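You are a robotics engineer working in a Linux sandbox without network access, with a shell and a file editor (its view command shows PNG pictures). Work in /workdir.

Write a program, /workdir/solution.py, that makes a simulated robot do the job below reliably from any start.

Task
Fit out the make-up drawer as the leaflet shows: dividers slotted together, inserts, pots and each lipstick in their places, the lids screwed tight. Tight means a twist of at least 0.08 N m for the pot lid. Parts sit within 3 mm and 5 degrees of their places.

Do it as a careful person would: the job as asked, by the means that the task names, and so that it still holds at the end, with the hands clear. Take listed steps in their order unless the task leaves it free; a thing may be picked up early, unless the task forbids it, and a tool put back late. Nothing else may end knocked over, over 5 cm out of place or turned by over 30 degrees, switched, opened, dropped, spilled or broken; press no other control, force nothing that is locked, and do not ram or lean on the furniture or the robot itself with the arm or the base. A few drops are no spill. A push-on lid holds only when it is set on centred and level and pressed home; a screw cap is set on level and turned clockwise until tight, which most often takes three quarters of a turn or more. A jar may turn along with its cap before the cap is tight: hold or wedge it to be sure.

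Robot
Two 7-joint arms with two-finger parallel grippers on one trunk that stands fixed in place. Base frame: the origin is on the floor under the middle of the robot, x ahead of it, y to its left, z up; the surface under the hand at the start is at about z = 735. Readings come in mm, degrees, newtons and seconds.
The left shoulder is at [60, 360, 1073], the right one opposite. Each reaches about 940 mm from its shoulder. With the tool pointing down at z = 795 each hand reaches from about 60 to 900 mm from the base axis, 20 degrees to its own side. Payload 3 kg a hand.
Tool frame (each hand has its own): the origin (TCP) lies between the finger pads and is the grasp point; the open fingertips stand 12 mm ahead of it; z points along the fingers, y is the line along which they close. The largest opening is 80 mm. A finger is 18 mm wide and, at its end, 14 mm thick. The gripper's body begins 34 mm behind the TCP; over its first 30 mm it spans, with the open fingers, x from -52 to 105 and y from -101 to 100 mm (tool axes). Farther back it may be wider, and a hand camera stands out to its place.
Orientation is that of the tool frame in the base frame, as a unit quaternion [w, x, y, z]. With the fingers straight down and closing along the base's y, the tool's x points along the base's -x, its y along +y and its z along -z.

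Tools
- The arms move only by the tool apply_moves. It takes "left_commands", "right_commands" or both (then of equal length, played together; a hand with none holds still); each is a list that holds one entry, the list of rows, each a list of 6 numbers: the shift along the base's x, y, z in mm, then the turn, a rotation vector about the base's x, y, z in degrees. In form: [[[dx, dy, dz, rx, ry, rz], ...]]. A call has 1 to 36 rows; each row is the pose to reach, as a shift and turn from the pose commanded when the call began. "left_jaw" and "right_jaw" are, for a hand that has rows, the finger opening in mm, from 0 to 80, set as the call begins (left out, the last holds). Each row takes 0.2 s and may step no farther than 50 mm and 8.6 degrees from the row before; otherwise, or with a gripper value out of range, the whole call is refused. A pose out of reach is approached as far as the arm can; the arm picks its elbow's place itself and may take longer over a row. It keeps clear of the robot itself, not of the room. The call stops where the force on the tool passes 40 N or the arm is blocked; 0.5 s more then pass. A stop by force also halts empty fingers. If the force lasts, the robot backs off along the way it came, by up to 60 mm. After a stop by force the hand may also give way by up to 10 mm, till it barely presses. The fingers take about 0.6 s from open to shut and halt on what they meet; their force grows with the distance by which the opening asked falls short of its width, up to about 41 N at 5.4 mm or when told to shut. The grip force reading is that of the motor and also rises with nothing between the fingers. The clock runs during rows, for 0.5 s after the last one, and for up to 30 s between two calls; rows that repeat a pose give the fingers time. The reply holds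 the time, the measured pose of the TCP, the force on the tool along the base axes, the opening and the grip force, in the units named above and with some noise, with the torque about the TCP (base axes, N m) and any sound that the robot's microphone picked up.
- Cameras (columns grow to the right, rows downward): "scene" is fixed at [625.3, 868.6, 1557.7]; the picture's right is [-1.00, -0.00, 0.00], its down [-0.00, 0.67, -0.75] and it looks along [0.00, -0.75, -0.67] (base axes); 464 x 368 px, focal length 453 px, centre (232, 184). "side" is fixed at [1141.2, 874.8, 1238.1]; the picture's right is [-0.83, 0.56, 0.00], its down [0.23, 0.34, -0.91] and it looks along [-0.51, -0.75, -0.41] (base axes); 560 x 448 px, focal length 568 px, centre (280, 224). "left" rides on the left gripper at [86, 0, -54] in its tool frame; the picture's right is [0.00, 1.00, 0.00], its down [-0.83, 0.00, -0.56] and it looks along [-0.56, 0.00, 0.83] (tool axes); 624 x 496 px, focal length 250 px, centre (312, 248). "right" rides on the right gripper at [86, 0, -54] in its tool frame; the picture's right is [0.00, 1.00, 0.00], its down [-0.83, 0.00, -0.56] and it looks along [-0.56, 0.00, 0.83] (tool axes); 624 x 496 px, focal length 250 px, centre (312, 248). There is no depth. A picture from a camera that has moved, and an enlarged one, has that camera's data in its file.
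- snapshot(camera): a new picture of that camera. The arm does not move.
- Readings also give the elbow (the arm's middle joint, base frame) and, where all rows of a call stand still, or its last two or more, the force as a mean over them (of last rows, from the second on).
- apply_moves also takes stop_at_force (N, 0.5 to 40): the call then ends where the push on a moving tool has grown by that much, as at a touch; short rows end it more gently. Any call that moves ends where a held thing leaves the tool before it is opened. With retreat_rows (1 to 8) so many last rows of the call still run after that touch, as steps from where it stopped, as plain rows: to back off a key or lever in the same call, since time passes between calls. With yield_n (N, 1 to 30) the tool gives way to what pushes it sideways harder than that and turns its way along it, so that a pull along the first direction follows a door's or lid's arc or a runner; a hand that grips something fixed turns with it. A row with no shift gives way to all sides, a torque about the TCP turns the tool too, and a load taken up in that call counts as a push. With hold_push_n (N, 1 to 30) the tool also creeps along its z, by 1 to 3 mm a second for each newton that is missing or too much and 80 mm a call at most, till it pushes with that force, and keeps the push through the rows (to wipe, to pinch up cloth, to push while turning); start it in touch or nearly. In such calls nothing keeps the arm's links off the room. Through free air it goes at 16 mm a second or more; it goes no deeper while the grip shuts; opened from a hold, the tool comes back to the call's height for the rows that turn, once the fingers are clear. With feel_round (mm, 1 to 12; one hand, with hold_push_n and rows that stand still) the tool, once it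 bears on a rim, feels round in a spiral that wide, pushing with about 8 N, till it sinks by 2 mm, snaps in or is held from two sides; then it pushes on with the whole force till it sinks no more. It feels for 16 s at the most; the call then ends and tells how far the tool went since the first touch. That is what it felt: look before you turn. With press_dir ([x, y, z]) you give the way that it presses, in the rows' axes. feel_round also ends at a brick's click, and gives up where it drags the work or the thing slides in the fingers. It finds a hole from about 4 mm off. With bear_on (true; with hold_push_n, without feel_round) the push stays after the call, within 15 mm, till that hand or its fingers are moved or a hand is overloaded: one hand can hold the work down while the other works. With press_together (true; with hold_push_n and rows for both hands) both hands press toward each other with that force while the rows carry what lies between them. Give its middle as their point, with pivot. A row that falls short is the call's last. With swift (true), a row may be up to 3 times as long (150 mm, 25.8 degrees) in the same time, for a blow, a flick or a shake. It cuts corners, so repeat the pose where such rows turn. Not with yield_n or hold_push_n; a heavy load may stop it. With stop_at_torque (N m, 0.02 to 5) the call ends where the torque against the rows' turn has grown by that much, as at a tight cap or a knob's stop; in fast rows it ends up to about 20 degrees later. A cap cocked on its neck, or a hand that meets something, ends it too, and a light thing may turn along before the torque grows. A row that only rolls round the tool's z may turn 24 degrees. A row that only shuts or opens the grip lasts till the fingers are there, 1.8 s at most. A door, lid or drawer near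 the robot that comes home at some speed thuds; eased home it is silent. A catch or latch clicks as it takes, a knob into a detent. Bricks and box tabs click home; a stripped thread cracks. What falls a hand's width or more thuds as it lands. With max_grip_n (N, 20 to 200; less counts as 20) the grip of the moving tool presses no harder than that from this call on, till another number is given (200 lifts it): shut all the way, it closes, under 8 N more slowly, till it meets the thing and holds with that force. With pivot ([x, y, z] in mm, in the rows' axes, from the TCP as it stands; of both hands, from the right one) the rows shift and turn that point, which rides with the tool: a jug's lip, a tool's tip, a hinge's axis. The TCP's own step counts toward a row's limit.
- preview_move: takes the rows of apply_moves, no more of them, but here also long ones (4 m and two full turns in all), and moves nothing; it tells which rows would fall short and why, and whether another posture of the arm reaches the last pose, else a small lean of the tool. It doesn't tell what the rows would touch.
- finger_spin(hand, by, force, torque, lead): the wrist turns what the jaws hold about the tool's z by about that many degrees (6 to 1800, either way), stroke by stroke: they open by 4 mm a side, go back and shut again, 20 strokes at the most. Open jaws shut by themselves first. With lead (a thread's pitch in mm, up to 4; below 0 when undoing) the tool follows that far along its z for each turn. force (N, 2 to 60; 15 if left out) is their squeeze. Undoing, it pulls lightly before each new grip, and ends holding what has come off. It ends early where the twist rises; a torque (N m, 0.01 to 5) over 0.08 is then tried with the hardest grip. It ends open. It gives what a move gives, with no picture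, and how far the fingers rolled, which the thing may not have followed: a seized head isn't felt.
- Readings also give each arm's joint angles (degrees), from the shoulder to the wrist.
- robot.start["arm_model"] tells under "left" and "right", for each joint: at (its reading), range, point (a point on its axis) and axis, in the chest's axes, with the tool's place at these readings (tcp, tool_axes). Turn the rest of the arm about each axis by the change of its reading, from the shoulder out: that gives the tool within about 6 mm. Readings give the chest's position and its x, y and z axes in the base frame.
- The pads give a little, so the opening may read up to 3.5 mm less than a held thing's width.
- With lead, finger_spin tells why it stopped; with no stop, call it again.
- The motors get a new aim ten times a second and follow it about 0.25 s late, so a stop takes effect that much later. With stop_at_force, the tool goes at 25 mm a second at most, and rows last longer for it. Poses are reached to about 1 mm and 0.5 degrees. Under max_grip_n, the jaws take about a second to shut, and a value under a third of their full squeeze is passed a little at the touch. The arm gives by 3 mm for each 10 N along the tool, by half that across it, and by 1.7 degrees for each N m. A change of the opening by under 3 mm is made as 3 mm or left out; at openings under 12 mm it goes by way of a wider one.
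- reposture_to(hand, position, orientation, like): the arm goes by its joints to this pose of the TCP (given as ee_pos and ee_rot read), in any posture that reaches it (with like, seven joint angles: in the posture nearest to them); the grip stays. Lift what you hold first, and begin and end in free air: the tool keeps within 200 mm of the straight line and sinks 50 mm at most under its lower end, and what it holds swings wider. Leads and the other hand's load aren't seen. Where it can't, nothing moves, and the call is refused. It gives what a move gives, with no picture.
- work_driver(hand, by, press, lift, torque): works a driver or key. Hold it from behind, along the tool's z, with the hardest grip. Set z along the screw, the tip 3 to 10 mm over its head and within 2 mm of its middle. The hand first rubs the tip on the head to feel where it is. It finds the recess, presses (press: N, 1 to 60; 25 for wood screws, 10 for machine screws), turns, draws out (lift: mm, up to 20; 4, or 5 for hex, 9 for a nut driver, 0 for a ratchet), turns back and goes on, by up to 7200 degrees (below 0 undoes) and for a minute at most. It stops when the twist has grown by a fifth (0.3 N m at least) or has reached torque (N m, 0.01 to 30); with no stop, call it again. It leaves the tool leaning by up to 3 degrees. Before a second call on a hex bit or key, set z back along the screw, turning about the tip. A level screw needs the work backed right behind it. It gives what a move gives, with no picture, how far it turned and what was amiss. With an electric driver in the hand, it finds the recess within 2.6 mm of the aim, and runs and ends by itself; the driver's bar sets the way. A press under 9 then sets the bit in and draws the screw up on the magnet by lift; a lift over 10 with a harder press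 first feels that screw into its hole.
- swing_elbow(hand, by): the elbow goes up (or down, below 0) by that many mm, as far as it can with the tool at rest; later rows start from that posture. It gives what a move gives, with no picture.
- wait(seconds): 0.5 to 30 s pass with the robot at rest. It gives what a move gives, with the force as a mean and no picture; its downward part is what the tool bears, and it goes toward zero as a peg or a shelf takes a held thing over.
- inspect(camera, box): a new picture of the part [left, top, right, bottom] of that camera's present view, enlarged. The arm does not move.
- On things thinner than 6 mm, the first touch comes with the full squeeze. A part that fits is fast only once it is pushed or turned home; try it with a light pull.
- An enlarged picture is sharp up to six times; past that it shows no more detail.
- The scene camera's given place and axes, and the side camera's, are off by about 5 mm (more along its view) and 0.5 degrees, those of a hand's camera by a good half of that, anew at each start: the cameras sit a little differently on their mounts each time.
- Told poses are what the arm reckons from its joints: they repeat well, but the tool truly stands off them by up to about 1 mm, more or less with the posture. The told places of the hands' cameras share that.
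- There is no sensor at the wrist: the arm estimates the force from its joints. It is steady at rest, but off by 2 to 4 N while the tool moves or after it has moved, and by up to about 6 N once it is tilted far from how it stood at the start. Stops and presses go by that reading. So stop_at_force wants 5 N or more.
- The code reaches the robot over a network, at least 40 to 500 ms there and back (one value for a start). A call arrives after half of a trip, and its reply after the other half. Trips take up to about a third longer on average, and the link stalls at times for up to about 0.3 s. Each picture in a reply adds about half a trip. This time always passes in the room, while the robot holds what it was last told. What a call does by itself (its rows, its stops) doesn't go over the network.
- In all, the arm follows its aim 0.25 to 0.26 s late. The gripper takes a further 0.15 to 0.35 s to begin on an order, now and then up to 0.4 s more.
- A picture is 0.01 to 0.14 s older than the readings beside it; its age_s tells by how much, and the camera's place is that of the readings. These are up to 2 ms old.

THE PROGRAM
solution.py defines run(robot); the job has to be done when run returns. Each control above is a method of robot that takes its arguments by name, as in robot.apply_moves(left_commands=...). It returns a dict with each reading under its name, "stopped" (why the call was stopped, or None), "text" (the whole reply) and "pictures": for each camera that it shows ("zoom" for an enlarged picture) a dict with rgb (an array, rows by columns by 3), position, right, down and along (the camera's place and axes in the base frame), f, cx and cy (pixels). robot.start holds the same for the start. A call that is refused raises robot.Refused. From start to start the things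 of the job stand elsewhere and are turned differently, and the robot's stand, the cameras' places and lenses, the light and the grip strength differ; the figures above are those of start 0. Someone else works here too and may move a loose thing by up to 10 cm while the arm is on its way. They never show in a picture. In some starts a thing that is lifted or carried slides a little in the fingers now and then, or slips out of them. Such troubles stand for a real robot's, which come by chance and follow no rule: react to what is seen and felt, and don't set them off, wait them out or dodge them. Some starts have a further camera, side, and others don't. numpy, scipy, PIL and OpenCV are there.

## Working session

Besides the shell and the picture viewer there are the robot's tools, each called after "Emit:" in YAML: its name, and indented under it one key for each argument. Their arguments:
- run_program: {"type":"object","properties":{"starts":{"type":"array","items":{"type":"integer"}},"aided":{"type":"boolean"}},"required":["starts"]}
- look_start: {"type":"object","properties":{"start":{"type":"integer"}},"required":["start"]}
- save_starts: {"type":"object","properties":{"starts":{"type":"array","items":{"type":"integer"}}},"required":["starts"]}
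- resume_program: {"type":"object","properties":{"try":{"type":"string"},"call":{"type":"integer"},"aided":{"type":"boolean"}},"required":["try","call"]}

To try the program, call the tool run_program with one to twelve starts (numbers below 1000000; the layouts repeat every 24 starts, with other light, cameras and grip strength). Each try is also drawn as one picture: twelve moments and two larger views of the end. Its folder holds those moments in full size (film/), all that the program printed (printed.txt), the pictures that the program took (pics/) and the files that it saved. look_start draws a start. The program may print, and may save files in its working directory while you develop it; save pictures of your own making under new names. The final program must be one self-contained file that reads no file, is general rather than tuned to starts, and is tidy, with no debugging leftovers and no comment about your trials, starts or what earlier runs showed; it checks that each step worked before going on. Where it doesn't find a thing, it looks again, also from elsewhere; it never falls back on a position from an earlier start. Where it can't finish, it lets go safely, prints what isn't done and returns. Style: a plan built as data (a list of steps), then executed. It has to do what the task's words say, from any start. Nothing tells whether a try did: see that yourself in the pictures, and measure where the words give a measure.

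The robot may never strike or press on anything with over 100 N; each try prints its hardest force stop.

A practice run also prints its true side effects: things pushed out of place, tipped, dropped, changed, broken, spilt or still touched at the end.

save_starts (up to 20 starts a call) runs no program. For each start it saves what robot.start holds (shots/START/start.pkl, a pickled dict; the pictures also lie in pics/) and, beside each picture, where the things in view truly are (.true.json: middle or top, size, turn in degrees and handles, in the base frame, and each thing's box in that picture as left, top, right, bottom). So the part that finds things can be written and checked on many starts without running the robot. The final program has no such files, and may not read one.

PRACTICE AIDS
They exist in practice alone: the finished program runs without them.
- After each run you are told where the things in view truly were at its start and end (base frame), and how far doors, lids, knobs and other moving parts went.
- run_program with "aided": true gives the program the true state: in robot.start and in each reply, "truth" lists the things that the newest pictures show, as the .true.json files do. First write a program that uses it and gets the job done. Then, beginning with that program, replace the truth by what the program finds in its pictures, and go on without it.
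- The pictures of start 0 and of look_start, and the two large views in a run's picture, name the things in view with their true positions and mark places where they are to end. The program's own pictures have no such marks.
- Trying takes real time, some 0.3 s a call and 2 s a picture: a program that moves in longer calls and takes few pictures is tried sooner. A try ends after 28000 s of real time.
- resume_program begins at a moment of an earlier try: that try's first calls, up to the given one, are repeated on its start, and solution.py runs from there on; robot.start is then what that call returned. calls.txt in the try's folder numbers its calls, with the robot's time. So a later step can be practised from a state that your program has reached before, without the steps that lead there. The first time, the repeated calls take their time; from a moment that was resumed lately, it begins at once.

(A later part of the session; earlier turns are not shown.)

```bash
cd /workdir; cat src/c_vision* src/d_detect* 
```

```text
# ---------------------------------------------------------------- pictures and edge fitting

class View:
    """A picture with its camera. blockers: (shape, pose) pairs that stood in the way when it was taken."""

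    def __init__(self, picture, mount=None, white=255.0):
        self.rgb, self.white = picture['rgb'], white
        u, _, vt = np.linalg.svd(np.array([picture['right'], picture['down'], picture['along']], float).T)
        self.told = np.eye(4)
        self.told[:3, :3], self.told[:3, 3] = u @ vt, picture['position']
        self.pose = self.told if mount is None else self.told @ mount
        self.focal = picture['f']
        self.centre = np.array([picture['cx'], picture['cy']]) - 0.5
        self.blockers, self.likenesses = [], {}

    @cached_property
    def tone(self):
        """The picture with its dark parts lifted, so that edges in shade count too."""
        return 16 * np.sqrt(self.rgb.astype(np.float32) + 8)

    @cached_property
    def grain(self):
        """The edge strength that noise alone gives."""
        smooth = self.tone[:-8:2] + self.tone[1:-7:2] + self.tone[3:-5:2] + self.tone[5:-3:2] + self.tone[6:-2:2]
        return np.median(norm(smooth[::4, 2:] - smooth[::4, :-2], axis=2)) / 10

    @cached_property
    def hsv(self):
        return cv2.split(cv2.cvtColor((self.rgb / self.white).astype(np.float32), cv2.COLOR_RGB2HSV))

    def likeness(self, colour):
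        """How much each pixel looks like a colour, from 0 to 1."""
        if colour not in self.likenesses:
            (hue, width), saturations, values = COLOURS[colour]
            h, s, v = self.hsv
            like = np.maximum(np.clip(2.5 - 2 * abs(wrap(h - hue)) / width, 0, 1), np.clip(2 - s / 0.035, 0, 1))
            for channel, (low, high) in ((s, saturations), (v, values)):
                like *= np.clip(np.minimum(channel - low, high - channel) / 0.1 + 0.5, 0, 1)
            self.likenesses[colour] = like
        return self.likenesses[colour]

    @property
    def eye(self):
        return self.pose[:3, 3]

    def local(self, points):
        return (points - self.eye) @ self.pose[:3, :3]

    def project(self, points, nearest=1e-3):
        q = self.local(points)
        return self.centre + self.focal * q[..., :2] / np.maximum(q[..., 2:], nearest)

    def meets(self, uv, z):
        """Where the rays through some pixels meet a level plane."""
        rays = np.c_[(uv - self.centre) / self.focal, np.ones(len(uv))] @ self.pose[:3, :3].T
        return self.eye + rays * (z - self.eye[2]) / np.minimum(rays[:, 2:], -1e-3)

    def shows(self, points, others=(), border=4):
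        """Which points lie in the picture with nothing known in front of them."""
        uv = self.project(points)
        seen = ((uv > border) & (uv < np.array(self.rgb.shape[1::-1]) - 1 - border)).all(-1) & (self.local(points)[:, 2] > 14)
        for shape, pose in self.blockers + list(others):
            box = self.project(apply(pose, shape.corners))
            near = seen & ((uv > box.min(0) - 8) & (uv < box.max(0) + 8)).all(-1)
            if near.any():
                seen[near] = ~shape.hides(pose, points[near], self.eye, 0.8)
        return seen


def pixels(image, uv):
    uv = uv.astype(np.float32)
    return cv2.remap(image, uv[..., 0], uv[..., 1], cv2.INTER_LINEAR, borderMode=cv2.BORDER_REPLICATE)


class Probe:
    """The edge strength of one view along lines that cross a shape's visible edges."""

    def __init__(self, view, shape, pose, reach, others):
        points, tangents = shape.seen_from(pose, view.eye), shape.tangents @ pose[:3, :3].T
        self.view = view
        self.used = view.shows(points, others) & ~shape.hides(pose, points, view.eye, -0.3)
        points, tangents = points[self.used], tangents[self.used]
        self.count = len(points)
        if not self.count:
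            return
        self.uv = view.project(points)
        along = view.project(points + 0.2 * tangents) - self.uv
        along /= norm(along, axis=1, keepdims=True) + 1e-9
        self.normal = along[:, ::-1] * [-1, 1]
        self.scale = view.focal / view.local(points)[:, 2]
        self.step = np.maximum(1.0, self.scale * reach / 40)
        self.half = int(np.ceil(max(2, (reach * self.scale / self.step).max())))
        across = np.arange(-self.half - 2, self.half + 3)[None, :, None] * (self.normal * self.step[:, None])[:, None]
        line = np.mean([pixels(view.tone, (self.uv + k * along)[:, None] + across) for k in (-3, -1.5, 0, 1.5, 3)], 0)
        self.strength = norm(line[:, 2:] - line[:, :-2], axis=2) / 2

    def slopes(self, points, pivot):
        """Pixels across each edge per mm and degree that the body moves in the pivot frame."""
        q = self.view.local(points)
        pull = np.c_[self.normal, -(self.normal * q[:, :2]).sum(1) / q[:, 2]] * (self.view.focal / q[:, 2:])
        pull = pull @ self.view.pose[:3, :3].T @ pivot[:3, :3]
        return np.c_[pull, np.radians(np.cross(apply(inv(pivot), points), pull))]

    def peaks(self, reach):
        """The best edge on each line: its offset in pixels and whether it stands out."""
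        g = self.strength
        offsets = np.arange(-self.half, self.half + 1) * self.step[:, None]
        limit = np.maximum(reach * self.scale, 2)[:, None]
        merit = g[:, 1:-1] * (g[:, 1:-1] >= g[:, 2:]) * (g[:, 1:-1] > g[:, :-2])
        merit = merit * np.exp(-(offsets / limit) ** 2) * (abs(offsets) <= limit)
        rows, k = np.arange(len(g)), merit.argmax(1)
        a, b, c = g[rows, k], g[rows, k + 1], g[rows, k + 2]
        shift = np.clip(0.5 * (a - c) / np.minimum(a - 2 * b + c, -1e-6), -1, 1)
        return offsets[rows, k] + shift * self.step, (merit[rows, k] > 0) & (b > max(1.5, 2.4 * self.view.grain))


Fit = namedtuple('Fit', 'pose score count')


def vote(shape, pose, views, spans, pivot, others):
    """The pose within the spans, six half-ranges in the pivot frame, whose edges gather most contrast."""
    radius = norm(apply(inv(pivot) @ pose, shape.points), axis=1).mean()
    travel = np.asarray(spans, float) * np.r_[1, 1, 1, [np.radians(radius)] * 3]
    grain = max(0.5, travel.max() / 10)
    axes = [np.linspace(-s, s, 2 * int(np.ceil(t / grain)) + 1) for s, t in zip(spans, travel)]
    moves = np.stack(np.meshgrid(*axes, indexing='ij'), -1).reshape(-1, 6).astype(np.float32)
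    total = np.zeros(len(moves))
    for view in views:
        probe = Probe(view, shape, pose, norm(travel) + 1, others)
        if probe.count:
            keep = np.arange(0, probe.count, probe.count // 400 + 1)
            slopes = (probe.slopes(apply(pose, shape.points[probe.used]), pivot) / probe.step[:, None])[keep]
            g = probe.strength[keep]
            g = ndimage.gaussian_filter1d(g / (g + 8), 0.4 * grain * np.median(probe.scale / probe.step), axis=1)
            index = np.clip(np.rint(moves @ slopes.T.astype(np.float32)).astype(np.int32) + probe.half + 1, 0, g.shape[1] - 1)
            total += g[np.arange(len(keep)), index].sum(1) * probe.count / len(keep)
    total *= 1 - 0.004 * ((moves / np.maximum(spans, 1e-6)) ** 2).sum(1)
    return pivot @ twist(moves[total.argmax()]) @ inv(pivot) @ pose if total.any() else pose


def fit(shape, pose, views, sigma, spans=None, pivot=None, others=(), mount_sigma=None, reaches=(2.0, 1.2, 0.8, 0.8)):
    """Fit a shape's edges to pictures.

    sigma tells how free the pose is along and about the axes of the pivot frame (the pose itself unless given).
    With mount_sigma the views' common camera mount is fitted too. The score is the share of visible edge points
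    that have an edge under them."""
    offset = np.eye(4) if pivot is None else inv(pose) @ pivot
    if spans is not None:
        pose = vote(shape, pose, views, spans, pose @ offset, others)
    prior = 1 / np.maximum(np.r_[sigma, np.zeros(6) if mount_sigma is None else mount_sigma], 1e-4) ** 2
    moved, score, count = np.zeros(12), 0.0, 0
    for reach in reaches:
        slopes, misses, floors, count = [], [], [], 0
        for view in views:
            probe = Probe(view, shape, pose, reach, others)
            if probe.count:
                points = apply(pose, shape.points[probe.used])
                miss, found = probe.peaks(reach)
                both = np.c_[probe.slopes(points, pose @ offset), -probe.slopes(points, view.pose)]
                slopes.append((both / probe.scale[:, None])[found])
                misses.append((miss / probe.scale)[found])
                floors.append(0.5 / probe.scale[found])
                count += probe.count
        if sum(map(len, misses)) < 8:
            return Fit(pose, 0.0, count)
        slopes, misses, floors = np.vstack(slopes), np.concatenate(misses), np.concatenate(floors)
        step = np.zeros(12)
        for _ in range(5):
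            noise = np.hypot(0.25, floors)
            weight = 1 / (1 + ((misses - slopes @ step) / np.hypot(0.25 * reach, floors)) ** 2) / noise ** 2 / 4
            step = np.linalg.solve((slopes.T * weight) @ slopes + np.diag(prior), slopes.T @ (weight * misses) - prior * moved)
        moved += step
        pose = pose @ offset @ twist(step[:6]) @ inv(offset)
        if mount_sigma is not None:
            for view in views:
                view.pose = view.pose @ twist(step[6:])
        score = (abs(misses - slopes @ step) < np.hypot(0.45, floors)).sum() / count
    return Fit(pose, score, count)




def calibrate(views, drawer):
    """Fit the drawer together with the mount of the camera that took the views. Gives the fit and the mount."""
    singles = [(v, fit(DRAWER.shape, drawer, [v], [5, 5, 5, 0, 0, 1], [20, 20, 0, 0, 0, 2], reaches=(4, 3, 2)))
               for v in views]
    points = DRAWER.shape.points[::40]
    sightings = [(v, v.local(apply(f.pose, points))) for v, f in singles if f.score > 0.5 and f.count > 200]

    def misses(p):
        errors = [p[:6] / MOUNT_SIGMA / 3, p[6:] / 100]
        for view, seen in sightings:
            q = apply(inv(view.told @ twist(p[:6])) @ drawer @ frame(p[6], p[7], 0, p[8]), points)
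            errors.append(np.cross(q, seen / norm(seen, axis=1, keepdims=True)).ravel() / len(points) ** 0.5)
        return np.concatenate(errors)

    p = least_squares(misses, np.zeros(9), loss='soft_l1', f_scale=0.3).x
    for view in views:
        view.pose = view.told @ twist(p[:6])
    found = fit(DRAWER.shape, drawer @ frame(p[6], p[7], 0, p[8]), views, [3, 3, 0, 0, 0, 1],
                mount_sigma=MOUNT_SIGMA / 2, reaches=(2.5, 1.5, 1.0, 0.8, 0.8))
    return found, inv(views[0].told) @ views[0].pose
# ---------------------------------------------------------------- finding things

def ground(centre, half, step, z):
    """A level square grid of points around a centre."""
    ticks = np.arange(-int(half / step), int(half / step) + 1) * step
    x, y = np.meshgrid(centre[0] + ticks, centre[1] + ticks)
    return np.dstack([x, y, np.full(x.shape, z)])


def summits(score, count, spacing):
    """Indices of the highest peaks of a map that lie at least so many cells apart."""
    score, found = score.copy(), []
    rows, columns = np.indices(score.shape)
    for _ in range(count):
        i = np.unravel_index(score.argmax(), score.shape)
        found.append(i)
        score[np.hypot(rows - i[0], columns - i[1]) < spacing] = -np.inf
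    return found


def spot_drawer(view):
    """The best fit of the drawer in one picture, tried wherever a pale rim encloses a dark patch of the right size."""
    pale = cv2.morphologyEx(cv2.GaussianBlur(view.rgb.min(2), (0, 0), 0.7), cv2.MORPH_CLOSE, np.ones((3, 3)))
    guesses = []
    for level in range(40, 220, 12):
        dark = cv2.morphologyEx((pale < level).astype(np.uint8), cv2.MORPH_OPEN, np.ones((5, 5)))
        for contour in cv2.findContours(dark, cv2.RETR_LIST, cv2.CHAIN_APPROX_NONE)[0]:
            if len(contour) > 80:
                patch = view.meets(contour[:, 0], TABLE + RIM)[:, :2].astype(np.float32)
                (x, y), (a, b), angle = cv2.minAreaRect(patch)
                guess = frame(x, y, TABLE, angle + 90 * (b > a))
                if 170 < max(a, b) < 280 and 110 < min(a, b) < 215 and cv2.contourArea(patch) > 0.75 * a * b:
                    guesses.append((a * b, guess))
    fits, tried = [Fit(np.eye(4), 0.0, 0)], []
    for _, guess in sorted(guesses, key=lambda g: -g[0]):
        if all(apart(guess, other) > 15 for other in tried):
            tried.append(guess)
            fits += [fit(DRAWER.shape, guess @ frame(yaw=turn), [view], [10, 10, 5, 0, 0, 5], spans=[36, 36, 0, 0, 0, 6],
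                         reaches=(5, 3, 2, 2)) for turn in (0, 180)]
    return max(fits, key=lambda f: f.score * (f.count > 300))


def white_of(views, drawer):
    """The colour that the drawer's white rim has in a camera's pictures."""
    rim = apply(drawer, [(x, y, RIM) for x in (-132, 132) for y in range(-90, 91, 10)])
    samples = [pixels(v.rgb, v.project(rim)[None])[0][v.shows(rim)] for v in views]
    return np.median(np.vstack(samples + [[210, 210, 210]]), 0)


def colour_map(views, colour, grid, others):
    """How much each point of a level grid has a colour, as a mean over the views that show it."""
    total, weights, coarse = 0, 0.2, grid[2::5, 2::5]
    corners = np.array([(0, 0), (-1, 0), (-1, -1), (0, -1)]) % len(grid)
    for view in views:
        seen = view.shows(coarse.reshape(-1, 3), others).reshape(coarse.shape[:2])
        if seen.any():
            weight = seen * np.minimum(1, 400 / norm(coarse - view.eye, axis=2)) ** 2
            weight = cv2.resize(weight.astype(np.float32), grid.shape[:2])
            warp = cv2.getPerspectiveTransform(view.project(grid[tuple(corners.T)], -np.inf).astype(np.float32),
                                               corners[:, ::-1].astype(np.float32))
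            total += weight * cv2.warpPerspective(view.likeness(colour), warp, grid.shape[:2])
            weights += weight
    return total / weights + np.zeros(grid.shape[:2], np.float32)


def scan(kind, views, centre, half, step, yaws, count, taken, others):
    """The poses around a centre where a kind's marks match best, with their scores, keeping off the taken outlines."""
    margin = step * int(max(abs(m[2]).max() for m in kind.marks) * 1.42 / step + 1)
    grid = ground(centre, half + margin, step, TABLE)
    layers = {(colour, z): colour_map(views, colour, grid + [0, 0, z], others) for colour, z in {m[:2] for m in kind.marks}}
    scores, pad = np.zeros((len(yaws), len(grid), len(grid)), np.float32), int(margin / step)
    for score, yaw in zip(scores, yaws):
        for colour, z, points, weight in kind.marks:
            kernel = np.zeros((2 * pad + 1, 2 * pad + 1), np.float32)
            columns, rows = np.rint(points @ frame(yaw=yaw)[:2, :2].T / step).astype(int).T + pad
            np.add.at(kernel, (rows, columns), weight / len(points))
            score += cv2.filter2D(layers[colour, z], -1, kernel)
    best = scores.max(0)
    for outline in taken:
        cv2.fillConvexPoly(best, np.rint((outline - grid[0, 0, :2]) / step).astype(np.int32), -1)
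    best[norm(grid[..., :2] - centre[:2], axis=2) > half] = -1
    return [(frame(*grid[i][:2], TABLE, yaws[scores[:, i[0], i[1]].argmax()]), best[i])
            for i in summits(best, count, 0.7 * margin / step)]


def runs_crosswise(pose, views):
    """Whether the rolls on top of the pad run along the y of this pose."""
    top = apply(pose, ground((0, 0), 20, 2.0, 35))
    patches = [pixels(view.tone, view.project(top)).mean(2) for view in views]
    return sum(p.mean(0).std() - p.mean(1).std() for p in patches) > 0


def settle(kind, pose, views, others=()):
    """The best edge fit of an upright thing whose place is roughly known and whose turn is not."""
    corners = apply(pose, kind.shape.corners)
    views = sorted((v for v in views if v.shows(corners, others).mean() > 0.2), key=lambda v: norm(v.eye - corners.mean(0)))[:5]
    fits = [fit(kind.shape, pose @ frame(yaw=yaw), views, [3, 3, 0, 0, 0, 5], [6, 6, 0, 0, 0, 10], others=others)
            for yaw in range(0, kind.period or 1, 18)]
    found = max(fits, key=lambda f: f.score)
    if kind is PAD and runs_crosswise(found.pose, views):
        return fit(kind.shape, found.pose @ frame(yaw=90), views, [3, 3, 0, 0, 0, 5], others=others)
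    return found
```

```bash
cd /workdir; cat src/d_locate* src/e_arm*
```

```text
# ---------------------------------------------------------------- finding a thing however it lies

class Trace:
    """What a view tells of a body that is not among the known ones: the odds that each pixel shows each of its coats."""

    def __init__(self, view, coats, bodies):
        size = np.array(view.rgb.shape[1::-1]) // 4
        table = view.meets(lattice(range(size[1]), range(size[0]))[:, ::-1] * 4 + 1.5, TABLE)
        solids = [solid.moved(pose) for shape, pose in view.blockers + bodies for solid in shape.solids]
        fronts = np.array([np.zeros(len(table))] + [solid.front(table, view.eye) for solid in solids])
        labels = fronts.argmax(0).reshape(size[::-1])
        self.view, self.size, self.points = view, size, table + fronts.max(0)[:, None] * (view.eye - table)
        self.depth, self.odds = view.local(self.points)[:, 2], []
        window = min(int(15 * view.focal / np.median(self.depth)), 49) * 2 + 1
        for colour, share, _, _ in coats:
            like = cv2.resize(view.likeness(colour), tuple(size), interpolation=cv2.INTER_AREA)
            on_table = cv2.medianBlur((255 * like * (labels == 0)).astype(np.uint8), window) / 255
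            on_bodies = np.array(ndimage.mean(like, labels, np.unique(labels)))[np.searchsorted(np.unique(labels), labels)]
            usual = np.where(labels, on_bodies, on_table).clip(0.07, share)
            self.odds.append((like * np.log(share / usual) + (1 - like) * np.log((1 - share) / (1 - usual))).ravel())

    def rate(self, points, weights, coated):
        """The weighted odds for each of many sets of points. coated tells which of the points have each coat."""
        q = (points - self.view.eye.astype(np.float32)) @ self.view.pose[:3, :3].astype(np.float32)
        u, v = ((q[..., k] * self.view.focal / np.maximum(q[..., 2], 1) + self.view.centre[k] + 0.5) / 4 for k in (0, 1))
        inside = (u > 0) & (u < self.size[0]) & (v > 0) & (v < self.size[1])
        index = inside * (v.astype(int) * self.size[0] + u.astype(int))
        weights = weights * (inside & (q[..., 2] < self.depth[index] + 3))
        return sum((odds[index] * weights) @ which for odds, which in zip(self.odds, coated))


class Relief:
    """The heights of the table and the known bodies around a centre."""

    def __init__(self, centre, half, bodies):
        self.origin, self.heights = centre[:2] - half, np.full((int(2 * half),) * 2, TABLE, np.float32)
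        solids = [apply(pose, solid.corners) for shape, pose in bodies for solid in shape.solids]
        for corners in sorted(solids, key=lambda corners: corners[:, 2].max()):
            cv2.fillConvexPoly(self.heights, np.rint(hull(corners) - self.origin).astype(np.int32), corners[:, 2].max())

    def gap(self, points):
        """How far each set of points can sink before it lies on something."""
        columns, rows = (np.clip(points[..., k] - self.origin[k], 0, len(self.heights) - 1).astype(int) for k in (0, 1))
        return (points[..., 2] - self.heights[rows, columns]).min(-1)


def lean_of(pose):
    """The rotation vector that lays the side of a thing that is most nearly on top level."""
    up = max(np.vstack([pose[:3, :3].T, -pose[:3, :3].T]), key=lambda axis: axis[2])
    return Rotation.align_vectors([[0, 0, 1]], [up])[0].as_rotvec(degrees=True)


def merit_of(found):
    return (found.score - 0.35) * found.count ** 0.5


def refit(shape, pose, views, others, span=4):
    """Fit a thing anew near a pose, letting it slide and turn over the ground only."""
    turn = np.degrees(2 * span / shape.size.max())
    return fit(shape.plain, pose, views, [3, 3, 0, 0, 0, 5], [span, span, 0, 0, 0, turn], frame(*apply(pose, shape.middle)), others)


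def polish(kind, pose, views, others):
    """Fit a thing freely near a pose, trying it rolled a little, and a divider also with its notches on the other edge."""
    shape, middle = kind.shape.plain, frame(*kind.shape.middle)
    if kind in DIVIDERS:
        spans, turns = [8, 3, 3, 0, 0, 0], [(roll, 0, 0) for roll in (0, 180, -24, -12, 12, 24)]
    else:
        spans, turns = [3, 3, 3, 0, 0, 0], [(0, 0, 0), *10 * np.eye(3), *-10 * np.eye(3)]
    best = Fit(pose, 0, 0)
    for _ in range(4):
        starts = [best.pose @ middle @ twist([0, 0, 0, *turn]) for turn in turns]
        found = max((fit(shape, start @ inv(middle), views, [3, 3, 3, 6, 6, 6], spans, start, others) for start in starts), key=merit_of)
        if best.count and merit_of(found) < merit_of(best) + 0.3:
            break
        best = found
    return best


class Hunt:
    """The search around a centre for a thing that may lie any way up, on the table or on other things."""

    def __init__(self, kind, views, bodies, centre, half):
        self.kind, self.shape, self.views, self.bodies = kind, kind.shape, views, bodies
        skin, self.areas = kind.shape.skin
        self.skin, self.coated = skin - kind.shape.middle, [(coat.low <= skin[:, 2]) & (skin[:, 2] < coat.high) for coat in kind.coats]
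        self.traces = [Trace(view, kind.coats, bodies) for view in views]
        self.relief = Relief(centre, half + kind.shape.size.max(), bodies)
        seeds = np.vstack([trace.points[trace.odds[0] > 0.5] for trace in self.traces])
        self.seeds = seeds[norm(seeds[:, :2] - centre[:2], axis=1) < half + kind.shape.size.max() / 2]

    def spread(self, turns, middles):
        return (self.skin @ turns.transpose(0, 2, 1) + middles[:, None]).astype(np.float32)

    def rate(self, turns, middles):
        """How well the thing covers patches of its colours, and rests on something, in each of many poses."""
        points, total = self.spread(turns, middles), 0
        for trace in self.traces:
            sight = np.einsum('nij,ni->nj', turns, middles - trace.view.eye)
            total += trace.rate(points, abs(sight) @ self.areas.T, self.coated) / norm(sight, axis=1)
        return total / self.areas.sum(0).max() / len(self.traces) - 0.01 * np.minimum(abs(self.relief.gap(points)), 10)

    def rating(self, pose):
        return self.rate(pose[None, :3, :3], apply(pose, [self.shape.middle]))[0]

    def guesses(self, count=3000):
        """For each side that the thing may lie on, the pose that rates best, the best of them first."""
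        random, found = np.random.default_rng(len(self.seeds)), []
        levers = np.sqrt((self.skin ** 2).sum(1).mean() - (self.skin ** 2).mean(0))
        for face in FACES if len(self.seeds) else []:
            lean = Rotation.from_rotvec(random.normal(0, 0.35, (count, 3)) * [1, 1, 0] * (random.random((count, 1)) < 0.5))
            turns = (lean * Rotation.from_rotvec(random.random((count, 1)) * [0, 0, 2 * np.pi])).as_matrix() @ face[:3, :3]
            middles = random.choice(self.seeds, count) - np.einsum('nij,nj->ni', turns, random.choice(self.skin, count))
            middles[:, 2] -= self.relief.gap(self.spread(turns, middles))
            for step in np.geomspace(5, 0.5, 18):
                best = np.argsort(-self.rate(turns, middles))[:40].repeat(12)
                moves = random.normal(0, step, (len(best), 6)) * (random.random((len(best), 6)) < 0.6)
                moves[::12] = 0
                middles = middles[best] + np.einsum('nij,nj->ni', turns[best], moves[:, :3])
                turns = turns[best] @ Rotation.from_rotvec(0.7 * moves[:, 3:] / levers).as_matrix()
            found.append(np.eye(4))
            found[-1][:3, :3], found[-1][:3, 3] = turns[0], middles[0] - turns[0] @ self.shape.middle
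        return sorted(found, key=self.rating, reverse=True)

    def level_out(self, pose):
        """A pose turned about the body's middle till it lies level, and set on what is under it."""
        pivot = frame(*apply(pose, self.shape.middle))
        turned = twist([0, 0, 0, *lean_of(pose)]) @ inv(pivot) @ pose
        core = apply(pivot @ np.diag([0.8, 0.8, 1, 1]) @ turned, self.shape.skin[0])
        return raised(pivot @ turned, -self.relief.gap(core))

    def locate(self, hunches):
        """The best edge fit near the guesses or as in one of the hunches."""
        shape, middle, guesses = self.shape, frame(*self.shape.middle), self.guesses()
        least = max([0.05] + [0.6 * self.rating(pose) for pose in guesses])
        yaws = range(0, self.kind.period or 1, 90 if np.ptp(shape.size[:2]) < 3 else 180)
        starts = [pose @ middle @ flip @ frame(yaw=yaw) @ inv(middle) for pose in guesses for flip in FACES[:2] for yaw in yaws]
        starts = [pose for pose in starts if self.rating(pose) > least]
        free = [fit(shape.plain, start, self.views, [3, 3, 3, 6, 6, 6], None, start @ middle, self.bodies, reaches=(4, 3, 2, 1.2, 0.8))
                for start in starts]
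        free += [polish(self.kind, found.pose, self.views, self.bodies) for found in sorted(free, key=merit_of)[-3:]]
        level = [self.level_out(pose) for pose in starts + [f.pose for f in free] if norm(lean_of(pose)) < 20]
        fits = [(0.04, refit(shape, pose, self.views, self.bodies)) for pose in level + hunches]
        fits += [(-0.1 * (norm(lean_of(f.pose)) < 6), f) for f in free] + [(0, Fit(np.eye(4), 0, 0))]
        return max(fits, key=lambda pair: merit_of(pair[1]) + pair[0] * pair[1].count ** 0.5)[1]


# ---------------------------------------------------------------- one arm

class Trouble(Exception):
    """Something went wrong that a fresh attempt may mend."""


class FellShort(Trouble):
    """An arm did not get to a pose from the posture that it was in."""


class Arm:
    """An arm with its gripper and camera. pose, width and force are its newest readings."""

    def __init__(self, robot, side):
        self.robot, self.side = robot, side
        self.sign = 1 if side == 'left' else -1
        model = robot.start['arm_model'][side]
        self.shoulder = np.add(robot.start['chest position'], model['point'][1])
        self.roll_range, self.easy_joints = model['range'][6], model['at']
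        self.parking = tool_pose(346, 525 * self.sign, 1100, 0)
        self.note(robot.start)
        self.lens = View(robot.snapshot(camera=side)['pictures'][side])
        self.camera = inv(self.pose) @ self.lens.told
        self.mount, self.white = np.eye(4), 210.0

    def note(self, reply):
        w, x, y, z = reply[self.side + '_ee_rot']
        self.pose = np.eye(4)
        self.pose[:3, :3], self.pose[:3, 3] = Rotation.from_quat([x, y, z, w]).as_matrix(), reply[self.side + '_ee_pos']
        self.width = reply[self.side + '_gripper_width']
        self.force = np.array(reply[self.side + '_wrist_force'])
        self.elbow = np.array(reply[self.side + '_elbow'])
        return reply['stopped']

    @property
    def body(self):
        return [(hand_shape(round(self.width), True), self.pose)]

    def posture(self, tool):
        """The wrist's distance from the shoulder, the arm's azimuth and the last joint's angle for a tool pose."""
        axis = tool[:3, 2]
        flange = tool[:3, 3] - 207 * axis - self.shoulder
        outward = flange - (flange @ axis) * axis
        middle = np.mean(self.roll_range)
        roll = middle + wrap(self.sign * (heading_of(tool) - bearing(flange)) - middle)
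        return norm(flange - 88 * outward / norm(outward)), bearing(flange), roll

    def strain(self, tool, margin=0):
        """Zero for an easy pose, rising toward the arm's limits, infinite beyond them."""
        stretch, _, roll = self.posture(tool)
        spare = min(roll - self.roll_range[0], self.roll_range[1] - roll) - margin
        if not 188 < stretch < 708 or spare < 12 or norm(tool[:2, 3]) < 230:
            return np.inf
        return max(0, stretch - 660) / 20 + max(0, 290 - stretch) / 20 + max(0, 45 - spare) / 10

    def strain_below(self, tool):
        """The worst strain on the way down to a pose."""
        return max(self.strain(tool), self.strain(at_height(tool, TABLE + 150)))

    def line(self, a, b, step=45.0, turn=8.0):
        """Poses from a straight to b, eased at both ends, turning the way that the last joint can."""
        (_, azimuth_a, roll_a), (_, azimuth_b, roll_b) = self.posture(a), self.posture(b)
        swing = azimuth_b - azimuth_a + self.sign * (roll_b - roll_a)
        rest = untwist(inv(frame(yaw=swing) @ a) @ b) * [0, 0, 0, 1, 1, 1]
        shift = b[:3, 3] - a[:3, 3]
        count = int(max(norm(shift) / step, (abs(swing) + norm(rest)) / turn) + 0.5) + 1
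        poses = []
        for t in np.r_[(np.arange(count) + 0.5) / count, 1]:
            poses.append(frame(yaw=t * swing) @ a @ twist(t * rest))
            poses[-1][:3, 3] = a[:3, 3] + t * shift
        return poses

    def commands(self, poses):
        rows, last = [], np.zeros(3)
        for pose in poses:
            turn = untwist(pose @ inv(self.pose))[3:]
            last = min(turn, turn * (1 - 360 / max(norm(turn), 1e-6)), key=lambda t: norm(t - last))
            rows.append(np.r_[pose[:3, 3] - self.pose[:3, 3], last].round(3).tolist())
        return {self.side + '_commands': [rows]}

    def reaches(self, waypoints):
        poses = [p for a, b in zip([self.pose] + waypoints, waypoints) for p in self.line(a, b, 2000, 120)]
        return 'every row is in reach' in self.robot.preview_move(**self.commands(poses[:36]))['text']

    def play(self, poses, jaw=None, **options):
        """Run through the poses, a row each. Tells why it was stopped, if it was."""
        if jaw is not None:
            options[self.side + '_jaw'] = float(jaw)
        stopped = self.note(self.robot.apply_moves(**self.commands(poses), **options))
        if stopped and 'left the tool' in stopped:
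            raise Trouble(f'something slipped out of the {self.side} hand')
        return stopped

    def go(self, target, step=45.0, jaw=None):
        """Move through free air."""
        for _ in range(3):
            poses = self.line(self.pose, target, step) + [target]
            for part in np.array_split(poses, len(poses) // 21 + 1):
                if self.play(part, jaw):
                    raise Trouble(f'the {self.side} arm was stopped on its way')
                if norm(self.pose[:3, 3] - part[-1][:3, 3]) > 3 or norm(untwist(self.pose @ inv(part[-1]))[3:]) > 2:
                    log('  short', self.side, untwist(self.pose @ inv(part[-1]))[3:], self.pose[:3, 3] - part[-1][:3, 3])
                    break
            else:
                return
        raise FellShort(f'the {self.side} arm fell short')

    def raise_elbow(self):
        """Bring the elbow back up if turning the hand has swung it far out."""
        azimuth = self.posture(self.pose)[1]
        if abs(apply(inv(frame(*self.shoulder, azimuth)), self.elbow)[1]) > 150:
            before = self.elbow
            self.note(self.robot.swing_elbow(hand=self.side, by=300))
            log('elbow', self.side, before, self.elbow)

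    def unwind(self):
        """Go as near to the parking spot as can be, and take up an easy posture there."""
        spot = self.parking
        for target in (at_height(self.pose, spot[2, 3]), spot):
            with suppress(FellShort):
                self.go(target)
        x, y, z, w = Rotation.from_matrix(spot[:3, :3]).as_quat()
        self.note(self.robot.reposture_to(hand=self.side, position=spot[:3, 3].tolist(), orientation=[w, x, y, z],
                                          like=self.easy_joints))

    def feel(self, target, force=7.0, step=4.0):
        """Move slowly until something is touched. Tells whether it was."""
        poses = self.line(self.pose, target, max(step, norm(target[:3, 3] - self.pose[:3, 3]) / 30), 2.0)
        return bool(self.play(poses, stop_at_force=force))

    def jaws(self, opening):
        self.play([self.pose] * 5, opening)
        return self.width

    def look(self, points=None):
        """A picture from the hand, enlarged on the points if there are any."""
        size = np.array(self.lens.rgb.shape[1::-1])
        low, high = np.zeros(2), size
        if points is not None:
            uv = self.lens.project(apply(self.lens.told @ inv(self.pose @ self.camera @ self.mount), points))
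            low, high = np.clip([uv.min(0), uv.max(0)], 0, size)
            half = size * np.clip(((high - low + 12) / size).max(), 1 / 6, 1) / 2
            middle = np.clip((low + high) / 2, half, size - half)
            low, high = middle - half, middle + half
        if (high - low)[0] < 0.9 * size[0]:
            box = np.rint(np.r_[low, high]).astype(int).tolist()
            picture = self.robot.inspect(camera=self.side, box=box)['pictures']['zoom']
        else:
            picture = self.robot.snapshot(camera=self.side)['pictures'][self.side]
        view = View(picture, self.mount, self.white)
        self.pose = view.told @ inv(self.camera)
        view.blockers.append((hand_shape(round(self.width)), self.pose))
        return view

    def aimed(self, target, height, heading, pitch):
        """The tool pose at a height from which the camera looks at a point."""
        tool = tool_pose(0, 0, height, heading, pitch)
        camera = tool @ self.camera
        hit = camera[:3, 3] + camera[:3, 2] * (target[2] - camera[2, 3]) / camera[2, 2]
        return frame(*(target[:2] - hit[:2])) @ tool
```

```bash
cd /workdir; cat src/f_scene* 
```

```text
# ---------------------------------------------------------------- what is where

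class Thing:
    """A thing on the table. It rides along with its carrier, which is an arm, another thing or nothing."""

    def __init__(self, kind, pose, carrier=None):
        self.kind, self.shape, self.carrier = kind, kind.shape, carrier
        self.pose, self.failed_grips, self.views = pose, [], []

    @property
    def pose(self):
        return self.local if self.carrier is None else self.carrier.pose @ self.local

    @pose.setter
    def pose(self, pose):
        self.local = pose if self.carrier is None else inv(self.carrier.pose) @ pose

    def hand_to(self, carrier):
        pose, self.carrier = self.pose, carrier
        self.pose = pose

    @property
    def corners(self):
        return apply(self.pose, self.shape.corners)

    @property
    def outline(self):
        return hull(self.corners)


class Scene:
    """The two arms and all that is known of the things around them."""

    def __init__(self, robot):
        self.robot = robot
        self.arms = [Arm(robot, 'left'), Arm(robot, 'right')]
        self.things, self.missing = [], []
        self.drawer = self.leaflet = self.rack = None

    def add(self, kind, pose, carrier=None):
        self.things.append(Thing(kind, pose, carrier))
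        return self.things[-1]

    def bodies(self, *without):
        return [(t.shape, t.pose) for t in self.things if t not in without]

    def loose(self):
        """The parts that stand on the table."""
        return [t for t in self.things if t.carrier is None and t.kind.hold]

    def riders(self, holder):
        return [t for t in self.things if t.carrier is holder]

    def forget(self, thing):
        """Count a thing as missing, so that it is sought anew around where it was."""
        thing.hand_to(None)
        self.things.remove(thing)
        self.missing.append(thing)

    def lose(self, *things):
        for thing in things:
            self.forget(thing)
        raise Trouble('not where it was: ' + ', '.join(t.kind.name for t in things))

    # ---- moving about

    def clearance(self, points, *without):
        """How near any of the points come to the table or to a thing."""
        least = points[:, 2].min() - TABLE
        for thing in self.things:
            if thing not in without and not isinstance(thing.carrier, Arm):
                corners = thing.corners
                near = points[((points > corners.min(0) - 25) & (points < corners.max(0) + 25)).all(1)]
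                if len(near):
                    least = min(least, -thing.shape.depth(thing.pose, near).max())
        return least

    def other(self, arm):
        return self.arms[self.arms[0] is arm]

    def load(self, arm):
        return next((t for t in self.things if t.carrier is arm), None)

    def park(self, arm):
        if norm(arm.pose[:3, 3] - arm.parking[:3, 3]) > 20:
            self.route(arm, arm.parking)

    def travel(self, arm, target, jaw=None):
        """Take an arm to a pose, with the other one out of its way."""
        self.park(self.other(arm))
        self.route(arm, target, jaw)

    def route(self, arm, target, jaw=None):
        try:
            self.cross(arm, target, jaw)
        except FellShort:
            log('UNWIND', arm.side)
            arm.unwind()
            self.cross(arm, target, jaw)

    def cross(self, arm, target, jaw):
        """Rise, cross over at the lowest height that clears everything, and come down."""
        held = self.load(arm)
        skin = hand_points(80 if held is None else round(arm.width))
        if held:
            skin = np.vstack([skin, apply(held.local, held.shape.corners)])
        lowest = min(apply(arm.pose, skin)[:, 2].min() - arm.pose[2, 3], apply(target, skin)[:, 2].min() - target[2, 3])
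        for height in TABLE - lowest + np.array([68, 84, 120, 170, 230, 290]):
            start, end = (at_height(p, max(p[2, 3], height)) for p in (arm.pose, target))
            swept = np.vstack([apply(p, skin) for p in arm.line(start, end, 25, 6)])
            if self.leaflet and self.clearance(swept) > 10:
                break
        if start[2, 3] > arm.pose[2, 3] + 3:
            arm.go(start)
        arm.go(end, jaw=jaw)
        arm.raise_elbow()
        if end[2, 3] > target[2, 3]:
            arm.go(target)

    def viewpoint(self, arm, target, height, turn=0.0):
        """A pose that the arm can take, at about that height and heading, to look at a point; None if there is none."""
        azimuth = bearing(target - arm.shoulder)
        for share, pitch, lift in itertools.product((1, 0.6, 0), (-12, 0, 12, 24), (0, 60)):
            tool = arm.aimed(target, height + lift, azimuth + share * turn, pitch)
            if arm.strain(tool) < 2 and self.clearance(apply(tool, hand_points(80))) > 25 and arm.reaches([tool]):
                return tool
        return None

    def glance(self, arm, target, height, turn=0.0, points=None):
        """A list with the picture from such a viewpoint, empty if there is none."""
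        self.park(self.other(arm))
        tool = self.viewpoint(arm, target, height, turn)
        if tool is None:
            return []
        self.travel(arm, tool, 80)
        return [arm.look(points)]

    def nearest_arm(self, point):
        return min(self.arms, key=lambda arm: norm(arm.shoulder - point))


class Surveyor(Scene):
    """Finds things with the cameras."""

    # ---- the first survey

    def find_drawer(self):
        pictures = self.robot.start['pictures'].values()
        found = max((spot_drawer(View(p)) for p in pictures), key=lambda f: f.score)
        for x, y in itertools.product((650, 400), (0, 400, -400)):
            if found.score < 0.6:
                aim = np.array([x, y, TABLE])
                found = max([found] + [spot_drawer(v) for v in self.glance(self.nearest_arm(aim), aim, HIGH)],
                            key=lambda f: f.score)
        if found.score < 0.5:
            raise Trouble('the drawer is not to be seen')
        self.drawer = self.add(DRAWER, levelled(found.pose, TABLE))

    def overview(self, arm):
        """Pictures from above of this arm's share of the table around the drawer."""
        aims = apply(self.drawer.pose, np.c_[disc(1, 8) * [280, 230], np.zeros(8)])
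        stops = [(aim, 0) for aim in aims if self.nearest_arm(aim) is arm]
        stops += [(self.drawer.pose[:3, 3], turn) for turn in (-60, 60)]
        return [view for aim, turn in stops for view in self.glance(arm, aim, HIGH, turn)]

    def calibrate(self, arm, views):
        """Learn from pictures of the empty drawer how the hand's camera truly sits and what white looks like in it."""
        fits = [calibrate(views, self.drawer.pose @ frame(yaw=turn)) for turn in (0, 180)]
        found, mount = max(fits, key=lambda f: f[0].score)
        if found.score < 0.45:
            raise Trouble(f'the {arm.side} camera does not make out the drawer')
        self.drawer.pose, arm.mount, arm.white = found.pose, mount, white_of(views, found.pose)
        for view in views:
            view.pose, view.white = view.told @ mount, arm.white

    def survey(self):
        self.things, self.leaflet = [], None
        self.find_drawer()
        arms = sorted(self.arms, key=lambda arm: -norm(arm.shoulder - self.drawer.pose[:3, 3]))
        shots = {arm: self.overview(arm) for arm in arms}
        for arm in arms:
            if shots[arm]:
                self.calibrate(arm, shots[arm])
        self.leaflet = self.find_leaflet(sum(shots.values(), []))
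        for arm in arms[::-1]:
            for turn, height in ((-120, 170), (-60, 130), (0, 110), (40, 150), (80, 130)):
                shots[arm] += self.glance(arm, self.drawer.pose[:3, 3], TABLE + height, turn * arm.sign)
            if shots[arm]:
                self.calibrate(arm, shots[arm])
        return sum(shots.values(), [])

    def candidates(self, kind, views, centre, half, count, *without):
        """Places near a centre that look like a kind of thing and are not taken by a known one."""
        step, yaws = {'leaflet': (8, range(0, 360, 5)), 'rack': (5, range(0, 360, 5)),
                      'lipstick stand': (3, range(0, 90, 10))}.get(kind.name, (3, [0]))
        known = [t for t in self.things if t not in without and not isinstance(t.carrier, Arm)]
        big = [(t.shape, t.pose) for t in known if t in (self.drawer, self.leaflet)]
        return scan(kind, views, centre, half, step, yaws, count, [t.outline for t in known], big)

    def find_leaflet(self, views):
        pose, match = self.candidates(LEAFLET, views, self.drawer.pose[:3, 3], 450, 1)[0]
        if match < 0.3:
            raise Trouble('the leaflet is not to be seen')
        return self.add(LEAFLET, fit(LEAFLET.shape, pose, views, [10, 10, 0, 0, 0, 3], [12, 12, 0, 0, 0, 4],
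                                     others=self.bodies(), reaches=(5, 4, 3)).pose)

    def find_rack(self, views):
        pose, match = self.candidates(RACK, views, self.drawer.pose[:3, 3], 520, 1)[0]
        if match < 0.45:
            raise Trouble('the rack of dividers is not to be seen')
        self.rack = self.add(RACK, pose)
        for y in RACK_SLOTS:
            self.add(LONG if y > 0 else SHORT, pose @ frame(0, y, RACK_FLOOR), self.rack)
        self.rack.pose = self.rack_home = self.fit_holder(self.rack, pose, views, [3, 3, 0, 0, 0, 2], [12, 12, 0, 0, 0, 4]).pose

    def fit_holder(self, holder, pose, views, sigma, spans):
        """Fit the rack or the drawer together with the dividers that stand in it."""
        dividers = [t for t in self.riders(holder) if t.kind in DIVIDERS]
        shape = holder.shape
        for divider in dividers:
            shape = shape.plus(divider.shape, divider.local)
        return fit(shape, pose, views, sigma, spans, others=self.bodies(holder, *dividers))

    def find(self, kind, views, centre, half, count, *without):
        """The poses of up to so many upright things of a kind, the surest first."""
        rated = []
        for pose, match in self.candidates(kind, views, centre, half, count + 2, *without):
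            if match > 0.25:
                found = settle(kind, pose, views, self.bodies(*without))
                rated.append((match * found.score, found.pose))
        return [pose for rating, pose in sorted(rated, key=lambda r: -r[0]) if rating > 0.17][:count]

    def take_stock(self):
        """Find the drawer, the leaflet, the rack and all the loose parts."""
        views = self.survey()
        self.find_rack(views)
        for kind, count in STOCK:
            for pose in self.find(kind, views, self.drawer.pose[:3, 3], 540, count):
                self.add(kind, pose)
        self.table = hull(np.vstack([t.corners for t in self.loose() + [self.drawer, self.rack]]))

    # ---- finding things again

    def search_host(self, host, views, radius):
        """The best fit of the drawer or the rack, tried at many poses around where it was."""
        starts = [levelled(host.pose, TABLE) @ frame(x, y, 0, yaw) for x, y in lattice(*[np.arange(-radius, radius + 1, 30)] * 2)
                  for yaw in (-20, -10, 0, 10, 20) if np.hypot(x, y) < radius + 15]
        return max((self.fit_holder(host, start, views, [3, 3, 0, 0, 0, 2], [16, 16, 0, 0, 0, 5]) for start in starts),
                   key=lambda f: f.score * min(f.count, 400) ** 0.5)

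    def sight_host(self, arm, host, views):
        """Measure anew where the drawer, the rack or a thing in the drawer stands."""
        level = levelled(host.pose, TABLE if host.carrier is None else TABLE + FLOOR)
        sigma = [3, 3, 1, 0.2, 0.2, 1] if host is self.drawer else [2, 2, 0.7, 0.2, 0.2, 2]
        found = self.fit_holder(host, level, views, sigma, [4, 4, 0, 0, 0, 0])
        log('host', host.kind.name, untwist(inv(level) @ found.pose), found.score, found.count)
        if found.score > 0.55:
            host.pose = found.pose
            return
        holder = host.carrier or host
        found = self.search_host(holder, [arm.look()], 0)
        if found.score < 0.55:
            back = arm.pose
            arm.go(at_height(back, TABLE + 220))
            found = self.search_host(holder, [arm.look()], 120)
        log('host sought', untwist(inv(holder.pose) @ found.pose), found.score, found.count)
        if found.score < 0.55:
            raise Trouble(f'the {holder.kind.name} is not to be seen')
        holder.pose = found.pose

    def gone(self, things, views):
        """Those of the things that the views show not to be where they were."""
        fits = [refit(t.shape, t.pose, views, self.bodies(t)) for t in things]
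        log('  watch', [(t.kind.name, round(float(f.score), 2), f.count) for t, f in zip(things, fits) if f.count > 30])
        return [t for t, found in zip(things, fits) if found.count > 30 and found.score < 0.35]

    def free_slots(self, *without):
        taken = [t.local[1, 3] for t in self.riders(self.rack) if t not in without]
        return [y for y in RACK_SLOTS if all(abs(y - other) > 10 for other in taken)]

    def seek(self, kind, centre, *hunches):
        """Look for one more thing of a kind around a point, from more sides if need be. Tells whether it was found."""
        arm, centre, views = self.nearest_arm(centre), np.r_[centre[:2], TABLE], []
        area = centre + np.c_[disc(120 + kind.shape.size.max() / 2), np.zeros(16)]
        for stops in (((0, 290), (-50, 220), (50, 220)), ((-110, 250), (110, 250))):
            views += [view for turn, height in stops for view in self.glance(arm, centre, TABLE + height, turn, area)]
            if not views:
                continue
            for thing in self.gone(self.loose(), views):
                self.forget(thing)
            found = self.fit_holder(self.rack, self.rack.pose, views, [2, 2, 0, 0, 0, 2], [6, 6, 0, 0, 0, 3])
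            if found.score > 0.55 and found.count > 300:
                self.rack.pose = found.pose
            slots = [self.rack.pose @ frame(x, y, RACK_FLOOR) for y in self.free_slots() for x in range(-24, 25, 8)]
            found = Hunt(kind, views, self.bodies(), centre, 130).locate(list(hunches) + slots * (kind in DIVIDERS))
            log('sought', kind.name, found.score, found.count, 'tilt', round(tilt_of(found.pose)), 'lean', round(norm(lean_of(found.pose))), apply(found.pose, kind.shape.middle) - centre, 'in drawer', apply(inv(self.drawer.pose) @ found.pose, kind.shape.middle), 'in rack', apply(inv(self.rack.pose) @ found.pose, kind.shape.middle))
            if found.score > 0.55 and found.count > 60:
                self.admit(kind, found.pose).views = views
                return True
        return False

    def admit(self, kind, pose):
        """Note a thing that was found; a divider that stands in a slot rides with the rack."""
        thing = self.add(kind, pose if kind.period else pose @ frame(yaw=bearing(pose[2])))
        x, y, z = (inv(self.rack.pose) @ pose)[:3, 3]
        slot = min(RACK_SLOTS, key=lambda slot: abs(slot - y))
        if kind in DIVIDERS and tilt_of(pose) < 6 and abs(x) < 60 and abs(y - slot) < 2 and abs(z - RACK_FLOOR) < 3:
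            thing.carrier, thing.local = self.rack, frame(x, slot, RACK_FLOOR)
        return thing

    def seek_missing(self):
        for _ in range(8):
            if self.missing:
                thing = self.missing.pop(0)
                stood = [thing.pose] * int(thing.corners[:, 2].min() < TABLE + RIM)
                self.seek(thing.kind, apply(thing.pose, thing.shape.middle), *stood)

    def seek_everywhere(self, kind):
        views = [view for arm in self.arms for view in self.overview(arm)]
        tried = []
        for pose in Hunt(kind, views, self.bodies(), self.drawer.pose[:3, 3], 540).guesses():
            if gap(kind.shape.footprint(pose), self.table) < 150 and all(apart(pose, other) > 80 for other in tried):
                tried.append(pose)
                if self.seek(kind, apply(pose, kind.shape.middle)):
                    return True
        return False
```

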